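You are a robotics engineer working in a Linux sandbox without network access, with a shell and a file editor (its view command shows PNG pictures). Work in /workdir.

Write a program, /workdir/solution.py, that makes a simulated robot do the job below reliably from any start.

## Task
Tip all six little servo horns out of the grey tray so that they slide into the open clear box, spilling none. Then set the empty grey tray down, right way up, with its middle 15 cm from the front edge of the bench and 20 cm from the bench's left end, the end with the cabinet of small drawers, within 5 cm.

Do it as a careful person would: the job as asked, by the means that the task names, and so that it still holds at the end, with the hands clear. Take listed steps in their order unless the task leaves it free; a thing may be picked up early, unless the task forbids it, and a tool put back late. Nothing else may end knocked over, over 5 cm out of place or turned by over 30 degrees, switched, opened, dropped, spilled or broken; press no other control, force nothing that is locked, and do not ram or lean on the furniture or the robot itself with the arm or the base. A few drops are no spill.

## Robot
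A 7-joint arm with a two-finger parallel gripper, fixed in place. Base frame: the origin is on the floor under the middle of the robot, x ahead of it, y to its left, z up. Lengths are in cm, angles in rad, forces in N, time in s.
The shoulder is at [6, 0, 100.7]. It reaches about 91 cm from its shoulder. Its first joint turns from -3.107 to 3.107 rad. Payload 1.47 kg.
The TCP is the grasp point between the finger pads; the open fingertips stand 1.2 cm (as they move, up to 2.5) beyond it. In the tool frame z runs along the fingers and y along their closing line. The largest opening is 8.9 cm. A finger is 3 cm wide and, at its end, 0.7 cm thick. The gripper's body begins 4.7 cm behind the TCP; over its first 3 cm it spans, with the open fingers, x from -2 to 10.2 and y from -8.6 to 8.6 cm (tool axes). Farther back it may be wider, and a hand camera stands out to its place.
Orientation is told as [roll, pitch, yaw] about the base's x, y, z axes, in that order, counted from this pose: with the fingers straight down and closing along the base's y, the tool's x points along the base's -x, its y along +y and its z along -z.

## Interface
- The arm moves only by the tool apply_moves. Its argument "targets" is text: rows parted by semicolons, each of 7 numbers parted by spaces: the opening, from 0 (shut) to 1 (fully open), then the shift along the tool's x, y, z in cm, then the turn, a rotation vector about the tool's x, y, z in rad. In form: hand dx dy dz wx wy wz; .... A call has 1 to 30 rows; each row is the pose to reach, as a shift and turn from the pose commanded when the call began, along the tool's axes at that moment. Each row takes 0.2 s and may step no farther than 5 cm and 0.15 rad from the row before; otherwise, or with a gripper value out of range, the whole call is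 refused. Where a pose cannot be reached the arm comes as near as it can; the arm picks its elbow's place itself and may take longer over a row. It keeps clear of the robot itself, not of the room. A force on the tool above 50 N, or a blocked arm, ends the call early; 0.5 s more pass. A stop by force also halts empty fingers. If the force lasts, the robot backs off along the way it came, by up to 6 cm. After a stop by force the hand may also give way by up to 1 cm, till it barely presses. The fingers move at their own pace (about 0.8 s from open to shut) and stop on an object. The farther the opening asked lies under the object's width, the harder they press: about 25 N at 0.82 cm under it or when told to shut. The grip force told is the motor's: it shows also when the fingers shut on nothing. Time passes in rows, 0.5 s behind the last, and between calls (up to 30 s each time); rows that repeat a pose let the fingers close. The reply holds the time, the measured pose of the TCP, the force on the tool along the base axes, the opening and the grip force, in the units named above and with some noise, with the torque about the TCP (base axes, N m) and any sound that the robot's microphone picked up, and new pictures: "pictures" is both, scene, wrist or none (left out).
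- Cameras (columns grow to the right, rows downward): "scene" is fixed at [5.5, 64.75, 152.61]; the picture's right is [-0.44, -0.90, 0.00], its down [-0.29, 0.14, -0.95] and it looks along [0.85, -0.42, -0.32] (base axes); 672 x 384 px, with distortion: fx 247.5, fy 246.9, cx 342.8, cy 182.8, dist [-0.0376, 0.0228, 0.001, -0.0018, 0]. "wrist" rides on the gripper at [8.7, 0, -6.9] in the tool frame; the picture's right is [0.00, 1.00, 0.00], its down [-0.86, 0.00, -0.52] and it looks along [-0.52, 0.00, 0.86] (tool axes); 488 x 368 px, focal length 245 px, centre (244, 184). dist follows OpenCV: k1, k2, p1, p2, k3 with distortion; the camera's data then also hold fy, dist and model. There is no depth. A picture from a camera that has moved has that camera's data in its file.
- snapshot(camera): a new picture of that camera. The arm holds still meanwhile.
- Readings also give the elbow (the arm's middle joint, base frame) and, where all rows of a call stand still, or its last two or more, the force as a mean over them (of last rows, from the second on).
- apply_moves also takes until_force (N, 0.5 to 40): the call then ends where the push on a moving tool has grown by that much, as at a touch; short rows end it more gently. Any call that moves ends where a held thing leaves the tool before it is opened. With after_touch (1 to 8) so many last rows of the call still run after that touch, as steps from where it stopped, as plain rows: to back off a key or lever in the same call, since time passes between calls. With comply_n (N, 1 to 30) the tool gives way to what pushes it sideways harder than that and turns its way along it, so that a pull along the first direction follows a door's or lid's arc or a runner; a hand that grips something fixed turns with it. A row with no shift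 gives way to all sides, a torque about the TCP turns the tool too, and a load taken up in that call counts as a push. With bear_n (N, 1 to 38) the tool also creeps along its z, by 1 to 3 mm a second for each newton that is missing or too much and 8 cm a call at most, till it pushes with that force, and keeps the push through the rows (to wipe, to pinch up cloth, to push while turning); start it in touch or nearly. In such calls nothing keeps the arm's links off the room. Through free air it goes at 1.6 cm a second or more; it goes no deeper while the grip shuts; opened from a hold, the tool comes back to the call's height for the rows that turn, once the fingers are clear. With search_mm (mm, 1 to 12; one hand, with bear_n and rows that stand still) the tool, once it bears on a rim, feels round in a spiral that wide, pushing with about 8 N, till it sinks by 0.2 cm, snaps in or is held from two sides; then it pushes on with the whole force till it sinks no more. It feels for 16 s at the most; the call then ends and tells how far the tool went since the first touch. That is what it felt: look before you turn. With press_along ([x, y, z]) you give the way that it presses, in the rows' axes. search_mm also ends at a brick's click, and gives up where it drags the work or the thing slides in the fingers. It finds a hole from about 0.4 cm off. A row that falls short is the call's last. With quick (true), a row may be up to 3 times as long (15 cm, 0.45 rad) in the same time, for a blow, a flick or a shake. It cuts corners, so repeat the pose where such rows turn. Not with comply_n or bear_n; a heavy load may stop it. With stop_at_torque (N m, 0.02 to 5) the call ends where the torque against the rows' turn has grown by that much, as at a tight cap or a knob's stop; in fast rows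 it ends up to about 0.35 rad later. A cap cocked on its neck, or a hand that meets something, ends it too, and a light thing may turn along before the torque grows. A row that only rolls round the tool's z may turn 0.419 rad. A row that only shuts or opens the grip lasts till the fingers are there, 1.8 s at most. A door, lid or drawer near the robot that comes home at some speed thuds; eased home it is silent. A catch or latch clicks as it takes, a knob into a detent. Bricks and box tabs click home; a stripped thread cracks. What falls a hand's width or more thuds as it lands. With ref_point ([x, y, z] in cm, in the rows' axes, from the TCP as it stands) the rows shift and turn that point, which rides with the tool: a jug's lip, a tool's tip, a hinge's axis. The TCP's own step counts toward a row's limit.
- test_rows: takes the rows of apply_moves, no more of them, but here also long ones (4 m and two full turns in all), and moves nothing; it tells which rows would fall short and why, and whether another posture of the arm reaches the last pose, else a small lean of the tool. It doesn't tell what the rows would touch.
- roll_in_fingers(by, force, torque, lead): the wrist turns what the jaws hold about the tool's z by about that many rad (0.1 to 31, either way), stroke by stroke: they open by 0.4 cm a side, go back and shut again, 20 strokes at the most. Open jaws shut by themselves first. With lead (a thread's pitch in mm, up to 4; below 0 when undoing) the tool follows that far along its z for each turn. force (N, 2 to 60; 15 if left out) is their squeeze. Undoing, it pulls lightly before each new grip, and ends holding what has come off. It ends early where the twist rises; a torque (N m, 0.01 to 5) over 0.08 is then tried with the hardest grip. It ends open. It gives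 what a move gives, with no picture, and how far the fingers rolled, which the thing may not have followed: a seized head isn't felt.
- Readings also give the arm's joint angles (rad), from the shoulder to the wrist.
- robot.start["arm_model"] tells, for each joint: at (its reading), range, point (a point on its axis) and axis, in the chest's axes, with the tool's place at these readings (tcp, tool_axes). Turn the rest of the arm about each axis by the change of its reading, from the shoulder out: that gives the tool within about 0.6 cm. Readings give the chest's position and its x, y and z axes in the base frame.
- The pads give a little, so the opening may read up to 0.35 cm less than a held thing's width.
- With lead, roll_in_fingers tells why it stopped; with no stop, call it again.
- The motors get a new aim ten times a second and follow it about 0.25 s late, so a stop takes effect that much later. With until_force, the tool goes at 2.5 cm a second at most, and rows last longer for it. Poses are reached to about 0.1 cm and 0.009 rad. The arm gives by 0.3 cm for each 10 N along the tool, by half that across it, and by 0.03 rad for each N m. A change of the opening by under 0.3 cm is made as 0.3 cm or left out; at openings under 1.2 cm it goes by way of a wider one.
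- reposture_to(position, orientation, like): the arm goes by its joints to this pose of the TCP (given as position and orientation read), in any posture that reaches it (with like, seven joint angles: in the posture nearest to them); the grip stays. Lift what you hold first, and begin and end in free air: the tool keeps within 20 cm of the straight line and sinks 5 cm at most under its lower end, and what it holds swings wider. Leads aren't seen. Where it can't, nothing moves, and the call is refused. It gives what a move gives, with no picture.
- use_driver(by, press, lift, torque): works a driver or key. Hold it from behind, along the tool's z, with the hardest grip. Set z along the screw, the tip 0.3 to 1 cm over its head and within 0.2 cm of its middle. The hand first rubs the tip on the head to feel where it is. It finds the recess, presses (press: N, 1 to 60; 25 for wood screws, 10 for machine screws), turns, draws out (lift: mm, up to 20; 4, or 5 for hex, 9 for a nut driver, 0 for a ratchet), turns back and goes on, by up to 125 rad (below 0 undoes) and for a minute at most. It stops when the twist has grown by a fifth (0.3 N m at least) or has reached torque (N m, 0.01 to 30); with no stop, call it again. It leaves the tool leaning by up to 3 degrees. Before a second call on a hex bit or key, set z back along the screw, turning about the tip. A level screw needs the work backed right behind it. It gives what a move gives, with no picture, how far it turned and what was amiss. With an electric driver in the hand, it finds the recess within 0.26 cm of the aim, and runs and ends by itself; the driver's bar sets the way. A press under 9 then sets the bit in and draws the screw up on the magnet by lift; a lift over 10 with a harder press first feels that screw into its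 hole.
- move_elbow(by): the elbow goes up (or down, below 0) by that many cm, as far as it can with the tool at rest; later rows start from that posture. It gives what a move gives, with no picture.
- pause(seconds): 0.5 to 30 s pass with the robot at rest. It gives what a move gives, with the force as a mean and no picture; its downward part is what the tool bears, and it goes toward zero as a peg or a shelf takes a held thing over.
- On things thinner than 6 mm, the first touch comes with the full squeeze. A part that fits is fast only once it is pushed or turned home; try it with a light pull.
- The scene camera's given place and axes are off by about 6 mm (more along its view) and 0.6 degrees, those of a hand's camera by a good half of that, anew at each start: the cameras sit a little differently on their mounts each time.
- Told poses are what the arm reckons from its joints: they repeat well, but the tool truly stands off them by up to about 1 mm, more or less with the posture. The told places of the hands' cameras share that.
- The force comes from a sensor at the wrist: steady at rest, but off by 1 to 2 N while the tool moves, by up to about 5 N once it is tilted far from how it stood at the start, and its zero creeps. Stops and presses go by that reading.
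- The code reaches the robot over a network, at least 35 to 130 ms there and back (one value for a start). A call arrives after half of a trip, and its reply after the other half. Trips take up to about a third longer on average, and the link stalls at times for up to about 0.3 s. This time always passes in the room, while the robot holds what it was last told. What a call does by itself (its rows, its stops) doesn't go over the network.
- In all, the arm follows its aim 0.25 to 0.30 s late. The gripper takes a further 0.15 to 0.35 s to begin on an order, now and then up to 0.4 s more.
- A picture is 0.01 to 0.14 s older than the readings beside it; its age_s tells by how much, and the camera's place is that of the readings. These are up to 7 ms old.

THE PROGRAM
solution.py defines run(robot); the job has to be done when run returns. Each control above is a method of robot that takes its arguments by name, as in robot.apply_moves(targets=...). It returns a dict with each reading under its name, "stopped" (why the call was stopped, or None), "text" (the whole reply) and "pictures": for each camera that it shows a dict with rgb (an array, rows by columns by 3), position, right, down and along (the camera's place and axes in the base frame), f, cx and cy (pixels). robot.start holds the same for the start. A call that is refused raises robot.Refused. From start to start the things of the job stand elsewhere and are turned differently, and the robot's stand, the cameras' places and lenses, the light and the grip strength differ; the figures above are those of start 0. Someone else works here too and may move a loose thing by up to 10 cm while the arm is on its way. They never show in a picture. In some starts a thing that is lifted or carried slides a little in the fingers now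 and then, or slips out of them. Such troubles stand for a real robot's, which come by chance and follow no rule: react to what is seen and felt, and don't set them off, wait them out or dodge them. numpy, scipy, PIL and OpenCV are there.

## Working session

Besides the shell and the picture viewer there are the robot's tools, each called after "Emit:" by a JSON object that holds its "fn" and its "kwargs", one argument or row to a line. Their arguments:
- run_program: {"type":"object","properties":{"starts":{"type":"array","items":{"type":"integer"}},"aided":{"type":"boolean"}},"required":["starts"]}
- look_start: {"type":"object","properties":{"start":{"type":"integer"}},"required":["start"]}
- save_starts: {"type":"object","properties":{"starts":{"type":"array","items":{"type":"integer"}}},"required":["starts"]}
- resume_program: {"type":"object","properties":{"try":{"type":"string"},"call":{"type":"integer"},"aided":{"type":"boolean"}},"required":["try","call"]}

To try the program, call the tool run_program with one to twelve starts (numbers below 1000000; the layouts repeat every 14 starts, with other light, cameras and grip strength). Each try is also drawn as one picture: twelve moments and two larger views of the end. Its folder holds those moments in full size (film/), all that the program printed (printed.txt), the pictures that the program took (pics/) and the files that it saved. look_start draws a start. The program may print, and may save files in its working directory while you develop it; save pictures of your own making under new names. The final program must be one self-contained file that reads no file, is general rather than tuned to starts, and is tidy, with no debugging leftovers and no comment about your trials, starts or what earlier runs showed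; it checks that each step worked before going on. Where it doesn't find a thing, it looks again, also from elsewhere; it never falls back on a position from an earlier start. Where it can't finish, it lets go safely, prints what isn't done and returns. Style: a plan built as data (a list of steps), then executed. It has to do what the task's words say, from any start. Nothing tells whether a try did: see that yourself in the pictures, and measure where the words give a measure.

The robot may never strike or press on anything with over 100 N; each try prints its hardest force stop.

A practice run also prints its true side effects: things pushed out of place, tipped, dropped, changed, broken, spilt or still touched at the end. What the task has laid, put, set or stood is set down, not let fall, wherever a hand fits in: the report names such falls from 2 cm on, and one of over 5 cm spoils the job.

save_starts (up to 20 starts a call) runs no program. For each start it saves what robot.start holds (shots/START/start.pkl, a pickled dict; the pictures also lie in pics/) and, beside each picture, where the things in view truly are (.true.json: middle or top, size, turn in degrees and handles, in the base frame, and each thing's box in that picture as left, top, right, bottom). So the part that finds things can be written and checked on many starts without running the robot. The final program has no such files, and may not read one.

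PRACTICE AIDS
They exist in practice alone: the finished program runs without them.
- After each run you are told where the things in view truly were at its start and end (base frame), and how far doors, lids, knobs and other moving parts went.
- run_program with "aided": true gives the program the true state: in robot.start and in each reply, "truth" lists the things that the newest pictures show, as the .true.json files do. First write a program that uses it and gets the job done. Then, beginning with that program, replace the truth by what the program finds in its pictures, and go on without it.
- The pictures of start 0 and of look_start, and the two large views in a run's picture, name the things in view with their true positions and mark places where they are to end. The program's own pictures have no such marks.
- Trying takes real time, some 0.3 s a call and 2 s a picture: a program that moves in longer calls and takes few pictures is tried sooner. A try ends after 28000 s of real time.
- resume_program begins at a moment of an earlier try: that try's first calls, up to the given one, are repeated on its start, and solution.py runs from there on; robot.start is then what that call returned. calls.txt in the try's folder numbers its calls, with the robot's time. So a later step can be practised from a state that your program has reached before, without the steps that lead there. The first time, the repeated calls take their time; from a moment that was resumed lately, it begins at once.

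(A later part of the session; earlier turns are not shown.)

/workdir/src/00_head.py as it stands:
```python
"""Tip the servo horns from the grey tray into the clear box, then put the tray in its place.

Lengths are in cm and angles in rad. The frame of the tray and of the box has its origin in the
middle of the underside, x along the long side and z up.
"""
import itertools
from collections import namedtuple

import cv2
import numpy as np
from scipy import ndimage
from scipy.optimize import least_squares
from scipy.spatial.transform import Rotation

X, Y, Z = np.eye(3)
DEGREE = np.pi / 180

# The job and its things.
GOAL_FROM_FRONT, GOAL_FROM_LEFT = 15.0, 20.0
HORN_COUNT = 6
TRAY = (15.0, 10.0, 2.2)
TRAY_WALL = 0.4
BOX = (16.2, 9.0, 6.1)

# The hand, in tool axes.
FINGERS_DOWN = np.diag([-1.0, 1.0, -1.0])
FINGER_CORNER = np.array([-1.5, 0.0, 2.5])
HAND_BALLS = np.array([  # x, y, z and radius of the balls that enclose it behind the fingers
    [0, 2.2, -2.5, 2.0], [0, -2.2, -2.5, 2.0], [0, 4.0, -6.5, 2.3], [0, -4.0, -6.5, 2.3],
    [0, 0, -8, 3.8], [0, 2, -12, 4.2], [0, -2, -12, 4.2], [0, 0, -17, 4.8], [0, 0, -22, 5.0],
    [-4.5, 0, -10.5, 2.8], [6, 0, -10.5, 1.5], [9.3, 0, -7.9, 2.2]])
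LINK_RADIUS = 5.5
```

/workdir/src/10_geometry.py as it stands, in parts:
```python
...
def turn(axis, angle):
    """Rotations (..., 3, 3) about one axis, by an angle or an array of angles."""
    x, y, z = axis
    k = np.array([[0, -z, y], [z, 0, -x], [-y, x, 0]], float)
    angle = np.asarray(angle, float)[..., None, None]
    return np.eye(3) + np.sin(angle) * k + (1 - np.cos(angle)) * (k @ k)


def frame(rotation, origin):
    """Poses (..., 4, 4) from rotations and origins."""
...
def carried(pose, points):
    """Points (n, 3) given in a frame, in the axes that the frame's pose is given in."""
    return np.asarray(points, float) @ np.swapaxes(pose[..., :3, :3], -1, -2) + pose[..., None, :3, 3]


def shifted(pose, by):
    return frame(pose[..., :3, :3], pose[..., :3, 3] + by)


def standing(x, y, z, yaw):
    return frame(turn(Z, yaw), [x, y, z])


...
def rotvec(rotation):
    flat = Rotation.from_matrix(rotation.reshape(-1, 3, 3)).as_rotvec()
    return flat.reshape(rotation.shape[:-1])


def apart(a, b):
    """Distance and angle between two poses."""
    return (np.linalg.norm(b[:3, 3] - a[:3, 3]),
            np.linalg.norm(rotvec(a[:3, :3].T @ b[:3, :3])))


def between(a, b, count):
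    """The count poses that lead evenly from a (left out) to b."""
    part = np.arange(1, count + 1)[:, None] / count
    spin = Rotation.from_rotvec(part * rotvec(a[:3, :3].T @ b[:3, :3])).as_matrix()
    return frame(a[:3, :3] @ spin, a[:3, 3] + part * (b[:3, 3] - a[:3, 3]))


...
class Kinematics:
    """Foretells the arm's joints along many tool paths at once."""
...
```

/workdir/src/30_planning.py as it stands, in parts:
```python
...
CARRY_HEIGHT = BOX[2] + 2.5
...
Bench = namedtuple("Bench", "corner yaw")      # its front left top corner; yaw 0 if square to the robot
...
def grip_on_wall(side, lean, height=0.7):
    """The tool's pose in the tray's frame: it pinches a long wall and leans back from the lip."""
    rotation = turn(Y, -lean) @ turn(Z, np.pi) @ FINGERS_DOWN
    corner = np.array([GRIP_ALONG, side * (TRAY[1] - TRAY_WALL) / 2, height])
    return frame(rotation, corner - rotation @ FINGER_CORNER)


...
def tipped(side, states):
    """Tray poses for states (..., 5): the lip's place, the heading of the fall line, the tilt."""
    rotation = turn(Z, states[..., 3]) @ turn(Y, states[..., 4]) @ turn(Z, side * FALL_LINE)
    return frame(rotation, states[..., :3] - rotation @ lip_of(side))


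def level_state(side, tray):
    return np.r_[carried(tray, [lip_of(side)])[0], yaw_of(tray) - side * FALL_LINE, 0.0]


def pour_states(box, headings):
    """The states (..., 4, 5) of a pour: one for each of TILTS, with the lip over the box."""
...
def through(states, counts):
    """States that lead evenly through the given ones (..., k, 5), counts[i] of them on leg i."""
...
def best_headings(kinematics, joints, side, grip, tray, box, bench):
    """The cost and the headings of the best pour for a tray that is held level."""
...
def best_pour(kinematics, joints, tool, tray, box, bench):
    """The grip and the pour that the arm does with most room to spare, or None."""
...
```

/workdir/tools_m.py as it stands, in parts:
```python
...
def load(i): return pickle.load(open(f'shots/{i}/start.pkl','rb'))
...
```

```bash
cd /workdir; cat > src/40_arm.py <<'E'
# ---------------------------------------------------------------- the arm

class Trouble(Exception):
    """A step did not work out."""


class Interrupted(Trouble):
    """The robot ended a move early."""


class Arm:
    """Moves the tool through poses given in the base frame."""

    def __init__(self, robot):
        self.robot = robot
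        self.reading = robot.start
        self.opening = 1.0

    @property
    def tool(self):
        spin = Rotation.from_euler("xyz", self.reading["orientation"]).as_matrix()
        return frame(spin @ FINGERS_DOWN, self.reading["position"])

    @property
    def joints(self):
        return np.array(self.reading["joint angles"])

    def rows(self, poses):
        steps = np.linalg.inv(self.tool) @ poses
        table = np.c_[np.full(len(steps), self.opening), steps[:, :3, 3], rotvec(steps[:, :3, :3])]
        return "; ".join(" ".join(f"{value:.4f}" for value in row) for row in table)

    def send(self, poses, **options):
        self.reading = self.robot.apply_moves(targets=self.rows(poses), **options)
        return self.reading["stopped"]

    def drive(self, waypoints, step=3.0, swing=0.1):
        """Pass through the waypoints, going at most step cm and swing rad in a row."""
        poses, last = [], self.tool
        for waypoint in waypoints:
            distance, angle = apart(last, waypoint)
            poses.extend(between(last, waypoint, int(max(distance / step, angle / swing)) + 1))
            last = waypoint
        for batch in np.array_split(np.array(poses), -(-len(poses) // 24)):
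            stopped = self.send(batch)
            distance, angle = apart(self.tool, batch[-1])
            if stopped or distance > 1.0 or angle > 0.06:
                raise Interrupted(stopped or "the arm fell short of its aim")

    def set_opening(self, opening):
        self.opening = opening
        self.send(np.array([self.tool] * 2))

    def feel_down(self, depth, force):
        """Sink slowly by at most depth; True if something was touched."""
        aim = shifted(self.tool, -depth * Z)
        poses = between(self.tool, aim, int(np.ceil(depth / 0.1)))
        return any(self.send(batch, until_force=force) for batch in np.array_split(poses, -(-len(poses) // 30)))

    def reposture(self, pose, like):
        angles = Rotation.from_matrix(pose[:3, :3] @ FINGERS_DOWN).as_euler("xyz")
        self.reading = self.robot.reposture_to(position=pose[:3, 3].tolist(), orientation=angles.tolist(),
                                               like=list(like))
E
cat > src/x_aided.py <<'E'
import pickle
def run(robot):
    arm=Arm(robot); k=Kinematics(robot.start)
    T={}; log=[]
    def snap(tag,cam='wrist',keep=True):
        r=robot.snapshot(camera=cam)
        for t in r['truth']:
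            if t['name'] in ('horn tray','spares box','workbench front strip'): T[t['name']]=t
        log.append(dict(tag=tag,pic=r['pictures'][cam],truth=r['truth'],tool=arm.tool,reading={a:b for a,b in arm.reading.items() if a not in('pictures','truth')}))
        print(tag,'t',arm.reading['time_s'],'w',arm.reading['width'],'g',arm.reading['grip_force'],'F',arm.reading['force'],'q',arm.joints)
        for t in r['truth']:
            if 'horn' in t['name'] or 'box' in t['name']: print('     ',t['name'],t['centre'],t['yaw'],t['tilt'])
    f=lambda t: standing(*t['centre'][:2],80,t['yaw']*DEGREE)
    for t in robot.start['truth']: T[t['name']]=t
    down=turn(Y,-0.545)@turn(Z,np.pi)@FINGERS_DOWN
    def view(c,R=down): return frame(R,np.array(c)-R@[8.7,0,-6.9])
    try:
        arm.reposture(view([62,8,135]),[0.1,0.1,0,1.3,0,1.0,0.1]); snap('survey')
        arm.drive([view([62,-18,135])],4.5); snap('survey')
        b=T['workbench front strip']['top']; bench=Bench(np.array([b[0]-12.5,b[1]+90,80]),0)
        arm.drive([view(f(T['spares box'])[:3,3]+[0,0,30])],4.5); snap('box')
        arm.drive([view(f(T['horn tray'])[:3,3]+[0,0,26])],4.5); snap('tray')
        for _ in range(3):
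            tray,box=f(T['horn tray']),f(T['spares box'])
            p=best_pour(k,arm.joints,arm.tool,tray,box,bench); print(p)
            pose=standing(*tray[:3,3],p.tray_yaw); grip=grip_on_wall(p.side,p.lean)
            arm.opening=0.2
            arm.drive([shifted(pose@grip,8*Z)],4,0.13); snap('above')
            arm.drive([shifted(pose@grip,2.5*Z)],2); snap('above2')
            if apart(tray,f(T['horn tray']))[0]<0.3: break
            arm.drive([shifted(pose@grip,10*Z)],4)
        arm.drive([shifted(pose@grip,0.6*Z)],1)
        print(arm.feel_down(1.5,2.5),arm.reading['text']); print('touch corner z',carried(arm.tool,[FINGER_CORNER]))
        arm.drive([shifted(arm.tool,0.2*Z)]); print('corner z',carried(arm.tool,[FINGER_CORNER]))
        arm.set_opening(0); snap('gripped')
        grip=np.linalg.inv(pose)@arm.tool
        arm.drive([shifted(arm.tool,2*Z)],0.5); snap('lifted')
        now=level_state(p.side,arm.tool@np.linalg.inv(grip))
        raised=np.r_[now[:2],80+CARRY_HEIGHT+TRAY[2],now[3:]]
        box=f(T['spares box'])
        c,h=best_headings(k,arm.joints,p.side,grip,arm.tool@np.linalg.inv(grip),box,bench); print(c,h/DEGREE)
        S=pour_states(box,h)
        arm.drive(tipped(p.side,through(np.array([now,raised,S[0]]),(3,10)))@grip,2.5,0.08); snap('over')
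        P=through(S,(16,14,24))
        for a,b_ in ((0,8),(8,16),(16,30),(30,35),(35,41),(41,46),(46,54)):
            arm.drive(tipped(p.side,P[a:b_])@grip,2.5,0.1); snap('tilt %.0f'%(P[b_-1,4]/DEGREE))
        snap('scene','scene')
        arm.drive(tipped(p.side,through(S[::-1],(6,6,8)))@grip,4,0.14); snap('back')
        goal=standing(*(bench.corner+[15,-20,0]),0)
        arm.drive([shifted(goal@grip,CARRY_HEIGHT*Z),shifted(goal@grip,1.2*Z)],3); snap('pre set')
        print(arm.feel_down(2,2.0),arm.reading['text']); print((arm.tool@np.linalg.inv(grip))[:3,3])
        arm.set_opening(0.2); arm.drive([shifted(arm.tool,12*Z)],2); snap('done')
        arm.opening=1
        arm.drive([view(box[:3,3]+[0,0,27])],4.5); snap('box end')
    except Trouble as e:
        print('TROUBLE',e,arm.reading['text']); snap('trouble'); snap('trouble','scene')
    pickle.dump(log,open('out.pkl','wb'))
E
cat src/00_head.py src/10_geometry.py src/30_planning.py src/40_arm.py src/x_aided.py > solution.py
```

```text
(no output)
```

Emit:
{"fn": "run_program", "kwargs": {
  "starts": [0],
  "aided": true
}}

```text
start 0: the program ran to its end; ended at 73 s after 47 calls; force stops 0; side effects: none; picture: runs/003_start0/film.png
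truly, at the start (base frame, cm): horn tray middle [58.9, -7.1, 81.1], turned -93.0 degrees; spares box middle [59.1, -26.9, 83.0], turned -152.0 degrees; cross servo horn middle [56.4, -11.6, 80.6], turned -23.0 degrees; cross servo horn middle [60.8, -11.8, 80.6], turned 52.0 degrees; workbench front strip top [57.5, -55.0, 80.0], turned -90.0 degrees
truly, at the end (base frame, cm): horn tray middle [60.0, 15.1, 81.1], turned 0.0 degrees; spares box middle [59.1, -26.9, 83.0], turned -152.0 degrees; single servo horn middle [57.4, -26.0, 80.6], turned -103.0 degrees; double servo horn middle [57.0, -24.6, 80.6], turned 23.0 degrees; cross servo horn middle [59.2, -24.2, 80.6], turned -158.0 degrees; single servo horn middle [61.7, -22.9, 80.6], turned -89.0 degrees; double servo horn middle [60.6, -25.0, 80.6], turned -119.0 degrees; cross servo horn middle [62.1, -26.1, 80.6], turned 0.0 degrees; workbench front strip top [57.5, -55.0, 80.0], turned -90.0 degrees; lid middle [57.0, -45.0, 80.8], turned -90.0 degrees; brass standoff middle [74.7, -26.7, 80.2], turned -50.0 degrees; small nylon gear middle [78.0, -33.0, 80.4], turned -90.0 degrees; servo holder middle [78.5, -19.0, 80.8], turned -90.0 degrees; battery pack middle [78.5, -5.0, 82.9], turned -80.0 degrees; power bank middle [76.1, -51.3, 80.7], turned -85.0 degrees; battery pack middle [75.8, 0.8, 80.7], turned -104.0 degrees
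truly, parts that move: sweep button slides from 0 (shut) to 2 (open) mm: -0 at the start, -0 to -0 on the way, -0 at the end; centre button slides from 0 (shut) to 2 (open) mm: -0 at the start, -0 to -0 on the way, -0 at the end; parts scale tare button slides from 0 (shut) to 2 (open) mm: -0 at the start, -0 to -0 on the way, -0 at the end; pulse knob turns from 0 (shut) to 270 (open) degrees: 67.5 at the start, 67.5 to 67.5 on the way, 67.5 at the end

      cross servo horn [60.5, -29.1, 88.5] -167.0 86
tilt 106 t 43.9 w 0.28 g 21.6 F [0.1, 0.3, -0.8] q [-0.239  0.073  0.003  2.182 -1.789  0.668 -0.412]
      horn tray [59.6, -26.7, 95.5] -12.0 106
      spares box [59.1, -26.9, 83.0] -152.0 0
tilt 115 t 46.4 w 0.28 g 22.1 F [0.2, 0.0, -0.6] q [-0.178  0.091  0.047  2.255 -1.93   0.876 -0.272]
      horn tray [59.3, -25.3, 95.2] -23.0 115
      spares box [59.1, -26.9, 83.0] -152.0 0
tilt 130 t 48.9 w 0.28 g 22.3 F [0.0, 0.1, -0.8] q [-0.141  0.234  0.171  2.328 -2.065  1.292 -0.134]
      horn tray [58.9, -23.2, 94.0] -35.0 130
      spares box [59.1, -26.9, 83.0] -152.0 0
scene t 48.9 w 0.28 g 22.3 F [0.0, 0.1, -0.8] q [-0.141  0.234  0.171  2.328 -2.065  1.292 -0.134]
      horn tray [58.9, -23.2, 94.0] -35.0 130
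      spares box [59.1, -26.9, 83.0] -152.0 0
back t 57.9 w 0.32 g 21.8 F [-0.1, 0.1, -0.4] q [-0.367  0.077  0.278  2.101 -0.735  1.145  1.878]
      horn tray [55.0, -20.4, 91.3] -93.0 10
      spares box [59.1, -26.9, 83.0] -152.0 0
pre set t 62.6 w 0.32 g 22.0 F [0.4, 0.3, -0.6] q [-0.264  0.192  0.412  2.318 -2.306  0.206  2.365]
      horn tray [60.1, 15.1, 82.3] 0.0 0
      spares box [59.1, -26.9, 83.0] -152.0 0
True time_s: 66.3
position: [56.33, 10.18, 83.41]
orientation: [-0.004, 0.785, 3.138]
force: [0.0, 0.4, 0.5]
moment: [-0.05, 0.04, 0.0]
width: 0.28
grip_force: 22.0
joint angles: [-0.271, 0.223, 0.428, 2.32, -2.356, 0.239, 2.414]
elbow: [17.29, -0.9, 128.2]
joints allow a turn about the tool's z of: [1.92, -6.283]
chest position: [0.0, -0.01, 100.71]
chest axes: [[1.0, 0.0, 0.0], [0.0, 1.0, 0.0], [0.0, 0.0, 1.0]]
stopped in row 15: the force on the tool changed by as much as was asked; the commanded pose now lies on the row's line, as far along as the tool got
[59.99613267 14.98637778 79.98023268]
done t 69.7 w 1.8 g 0.1 F [-0.1, 0.1, 0.1] q [-0.236 -0.11   0.311  2.457 -1.286  0.028  1.363]
      horn tray [60.0, 15.1, 81.1] 0.0 0
      spares box [59.1, -26.9, 83.0] -152.0 0
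box end t 73.0 w 8.84 g 0.1 F [-0.4, 0.0, 0.2] q [ 1.168 -0.326 -1.681  2.19  -0.054  0.447 -0.55 ]
      horn tray [60.0, 15.1, 81.1] 0.0 0
      spares box [59.1, -26.9, 83.0] -152.0 0
      single servo horn [57.4, -26.0, 80.6] -103.0 180
      double servo horn [57.0, -24.6, 80.6] 23.0 180
      cross servo horn [59.2, -24.2, 80.6] -158.0 180
      single servo horn [61.7, -22.9, 80.6] -89.0 180
      double servo horn [60.6, -25.0, 80.6] -119.0 180
      cross servo horn [62.1, -26.1, 80.6] 0.0 0
```

```bash
cd /workdir; cat > sheet.py <<'E'
import pickle,sys,cv2,numpy as np
def sheet(ims,cols=4,out='a.png',scale=1):
    ims=[cv2.resize(i,(int(488*scale),int(368*scale)),interpolation=cv2.INTER_AREA) for i in ims]
    while len(ims)%cols: ims.append(ims[0]*0)
    cv2.imwrite(out,np.vstack([np.hstack(ims[i:i+cols]) for i in range(0,len(ims),cols)])[...,::-1])
if __name__=='__main__':
    L=pickle.load(open(sys.argv[1]+'/out.pkl','rb'))
    ims=[]
    for i,l in enumerate(L):
        if len(sys.argv)>2 and i not in eval(sys.argv[2]): continue
        im=l['pic']['rgb'].copy(); cv2.putText(im,f"{i} {l['tag']}",(5,20),0,0.7,(255,255,0),2); ims.append(im)
    sheet(ims,5 if len(ims)>12 else 4 if len(ims)>6 else 3,scale=0.75 if len(ims)>12 else 1)
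E
python3 sheet.py runs/003_start0; sed -n '/True time_s/,/tilt 106/p' runs/003_start0/printed.txt | grep -v spares | head -90
```

```text
True time_s: 20.4
position: [54.3, -3.19, 83.21]
orientation: [-0.007, 0.786, 1.513]
force: [0.2, 0.0, 0.6]
moment: [0.02, -0.01, -0.02]
width: 1.8
grip_force: 0.1
joint angles: [-0.14, 0.456, 0.422, 1.991, -0.977, 1.274, 2.471]
elbow: [23.32, -0.19, 124.91]
joints allow a turn about the tool's z of: [0.524, -5.585]
chest position: [0.0, -0.01, 100.71]
chest axes: [[1.0, 0.0, 0.0], [0.0, 1.0, 0.0], [0.0, 0.0, 1.0]]
stopped in row 12: the force on the tool changed by as much as was asked; the commanded pose now lies on the row's line, as far along as the tool got
touch corner z [[54.27652939 -3.89859298 80.38204223]]
corner z [[54.26685618 -3.88294509 80.59063036]]
gripped t 22.9 w 0.28 g 22.1 F [0.3, 0.1, 0.0] q [-0.14   0.452  0.424  1.991 -0.974  1.278  2.466]
      horn tray [59.0, -7.1, 81.1] -93.0 0
      single servo horn [57.2, -3.0, 80.6] -73.0 180
      double servo horn [56.7, -7.0, 80.6] -48.0 180
      cross servo horn [56.6, -11.6, 80.6] -23.0 180
      single servo horn [62.1, -2.6, 80.6] 2.0 180
      double servo horn [61.2, -7.2, 80.6] 27.0 180
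      cross servo horn [60.9, -11.8, 80.6] 52.0 180
lifted t 25.4 w 0.32 g 22.4 F [0.3, 0.0, -0.7] q [-0.14   0.412  0.429  1.988 -0.948  1.299  2.431]
      horn tray [59.0, -7.0, 83.0] -93.0 0
      single servo horn [57.2, -2.8, 82.5] -73.0 180
      double servo horn [56.8, -6.8, 82.5] -48.0 180
      cross servo horn [56.6, -11.4, 82.5] -23.0 180
      single servo horn [62.1, -2.5, 82.5] 2.0 180
      double servo horn [61.2, -7.1, 82.5] 27.0 180
      cross servo horn [60.9, -11.7, 82.5] 52.0 180
4.179982899555625 [-63.   44.9 103.  103. ]
over t 28.8 w 0.28 g 22.1 F [-0.1, -0.1, -0.5] q [-0.38   0.077  0.29   2.103 -0.735  1.141  1.876]
      horn tray [55.0, -20.4, 91.3] -94.0 10
      single servo horn [53.2, -16.3, 91.6] -73.0 170
      double servo horn [52.8, -20.3, 91.0] -48.0 170
      cross servo horn [52.5, -24.8, 90.3] -23.0 170
      single servo horn [58.1, -16.0, 91.2] 2.0 170
      double servo horn [57.2, -20.6, 90.6] 27.0 170
      cross servo horn [56.8, -25.1, 89.9] 52.0 170
tilt 30 t 32.8 w 0.28 g 22.0 F [-0.1, -0.3, -0.8] q [-0.492 -0.08  -0.033  2.213 -0.412  0.744  0.325]
      horn tray [51.4, -27.3, 92.8] -43.0 30
      single servo horn [56.3, -27.9, 89.4] -26.0 150
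      double servo horn [55.4, -30.1, 89.7] 11.0 150
      cross servo horn [54.9, -31.9, 89.8] 30.0 150
      single servo horn [54.9, -25.0, 90.4] 129.0 150
      double servo horn [56.4, -26.7, 89.4] 122.0 150
      cross servo horn [57.2, -28.7, 88.8] 77.0 150
tilt 50 t 36.7 w 0.28 g 21.9 F [0.2, 0.2, -0.1] q [-0.527  0.234 -0.038  1.772 -0.291  0.834 -0.82 ]
      horn tray [55.2, -32.9, 94.0] 3.0 50
      single servo horn [57.5, -30.2, 89.1] 20.0 130
      double servo horn [58.9, -32.1, 89.5] 84.0 130
      cross servo horn [59.7, -32.9, 89.4] 92.0 130
      single servo horn [54.7, -29.4, 90.8] 174.0 130
      double servo horn [56.6, -29.5, 89.2] 168.0 130
      cross servo horn [58.5, -30.2, 88.2] 132.0 130
tilt 85 t 40.3 w 0.28 g 22.0 F [0.0, 0.0, -0.6] q [-0.401  0.124 -0.037  2.046 -1.037  0.346 -1.103]
      horn tray [60.3, -29.7, 95.4] 22.0 85
      single servo horn [59.9, -29.7, 89.3] 22.0 95
      double servo horn [62.0, -29.3, 89.8] -174.0 95
      cross servo horn [63.2, -29.0, 89.7] -174.0 95
      single servo horn [57.5, -30.5, 91.5] -160.0 95
      double servo horn [58.9, -30.0, 89.5] -162.0 95
      cross servo horn [60.7, -29.4, 88.2] -168.0 95
tilt 94 t 42.0 w 0.28 g 22.2 F [0.2, 0.2, -0.7] q [-0.323  0.087 -0.042  2.096 -1.438  0.445 -0.742]
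      horn tray [59.9, -28.3, 95.6] 6.0 94
      single servo horn [59.7, -29.3, 89.6] 6.0 86
      double servo horn [61.7, -28.7, 90.1] -162.0 86
      cross servo horn [63.0, -28.5, 89.9] -161.0 86
      single servo horn [57.3, -29.6, 91.9] -175.0 85
      double servo horn [58.7, -29.5, 89.8] -172.0 86
      cross servo horn [60.5, -29.1, 88.5] -167.0 86
tilt 106 t 43.9 w 0.28 g 21.6 F [0.1, 0.3, -0.8] q [-0.239  0.073  0.003  2.182 -1.789  0.668 -0.412]
True time_s: 66.3
position: [56.33, 10.18, 83.41]
orientation: [-0.004, 0.785, 3.138]
force: [0.0, 0.4, 0.5]
moment: [-0.05, 0.04, 0.0]
width: 0.28
grip_force: 22.0
joint angles: [-0.271, 0.223, 0.428, 2.32, -2.356, 0.239, 2.414]
elbow: [17.29, -0.9, 128.2]
joints allow a turn about the tool's z of: [1.92, -6.283]
chest position: [0.0, -0.01, 100.71]
chest axes: [[1.0, 0.0, 0.0], [0.0, 1.0, 0.0], [0.0, 0.0, 1.0]]
stopped in row 15: the force on the tool changed by as much as was asked; the commanded pose now lies on the row's line, as far along as the tool got
[59.99613267 14.98637778 79.98023268]
done t 69.7 w 1.8 g 0.1 F [-0.1, 0.1, 0.1] q [-0.236 -0.11   0.311  2.457 -1.286  0.028  1.363]
      horn tray [60.0, 15.1, 81.1] 0.0 0
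box end t 73.0 w 8.84 g 0.1 F [-0.4, 0.0, 0.2] q [ 1.168 -0.326 -1.681  2.19  -0.054  0.447 -0.55 ]
```

View /workdir/a.png

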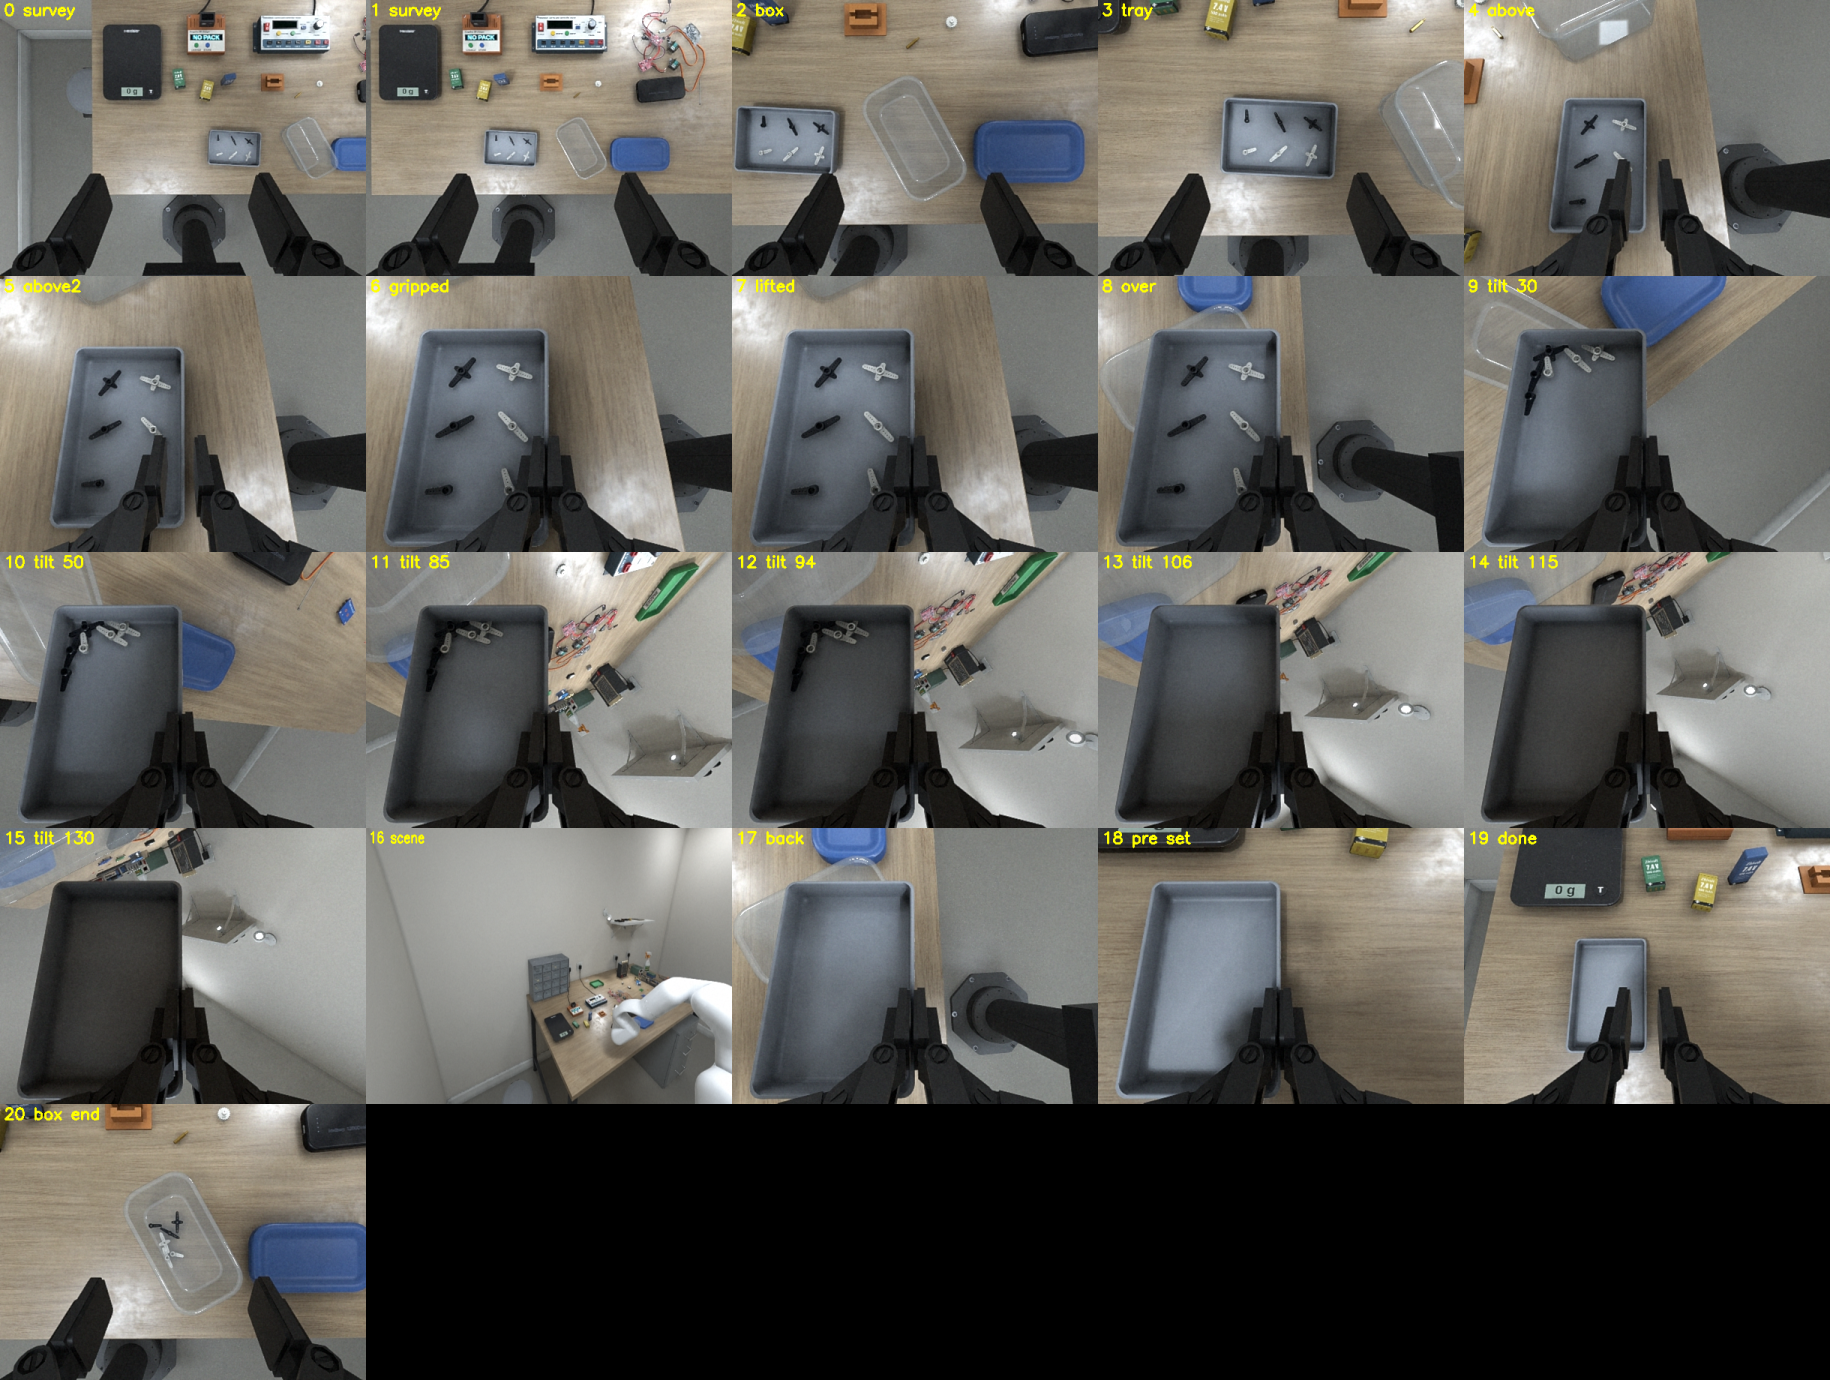

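```bash
cd /workdir; python3 - <<'E'
s=open('src/x_aided.py').read()
s=s.replace("import pickle\n","import pickle\n_f=open('log.txt','w')\n_p=print\ndef print(*a): _p(*a,file=_f,flush=True)\n")
s=s.replace("view([62,8,135]),[0.1,0.1,0,1.3,0,1.0,0.1]","view([50,5,135]),[0.1,0.0,0,1.4,0,1.0,0.1]").replace("view([62,-18,135])","view([62,-12,128])")
s=s.replace("[0,0,30])],4.5); snap('box')","[-2,0,30])],4.5); snap('box')")
s=s.replace("[0,0,26])],4.5); snap('tray')","[-2,0,26])],4.5); snap('tray')")
s=s.replace("""        box=f(T['spares box'])
        c,h=""","""        held=tipped(p.side,raised); arm.drive([held@grip],2)
        v=f(T['spares box'])[:3,3]-carried(held,[[3,p.side*14,0]])[0]; v[2]=0
        try: arm.drive([shifted(held@grip,v)],2.5)
        except Interrupted as e: print('look short',e); _p('look short',e)
        snap('box held')
        now=raised=level_state(p.side,arm.tool@np.linalg.inv(grip))
        box=f(T['spares box'])
        c,h=""")
s=s.replace("((0,8),(8,16),(16,30),(30,35),(35,41),(41,46),(46,54))","((0,16),(16,30),(30,41),(41,54))").replace("        snap('scene','scene')\n","")
s=s.replace("print('TROUBLE',e,arm.reading['text']);","print('TROUBLE',e,arm.reading['text']); _p('TROUBLE',log[-1]['tag'],e);")
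open('src/x_aided.py','w').write(s)
E
cat src/00_head.py src/10_geometry.py src/30_planning.py src/40_arm.py src/x_aided.py > solution.py
```

```text
(no output)
```

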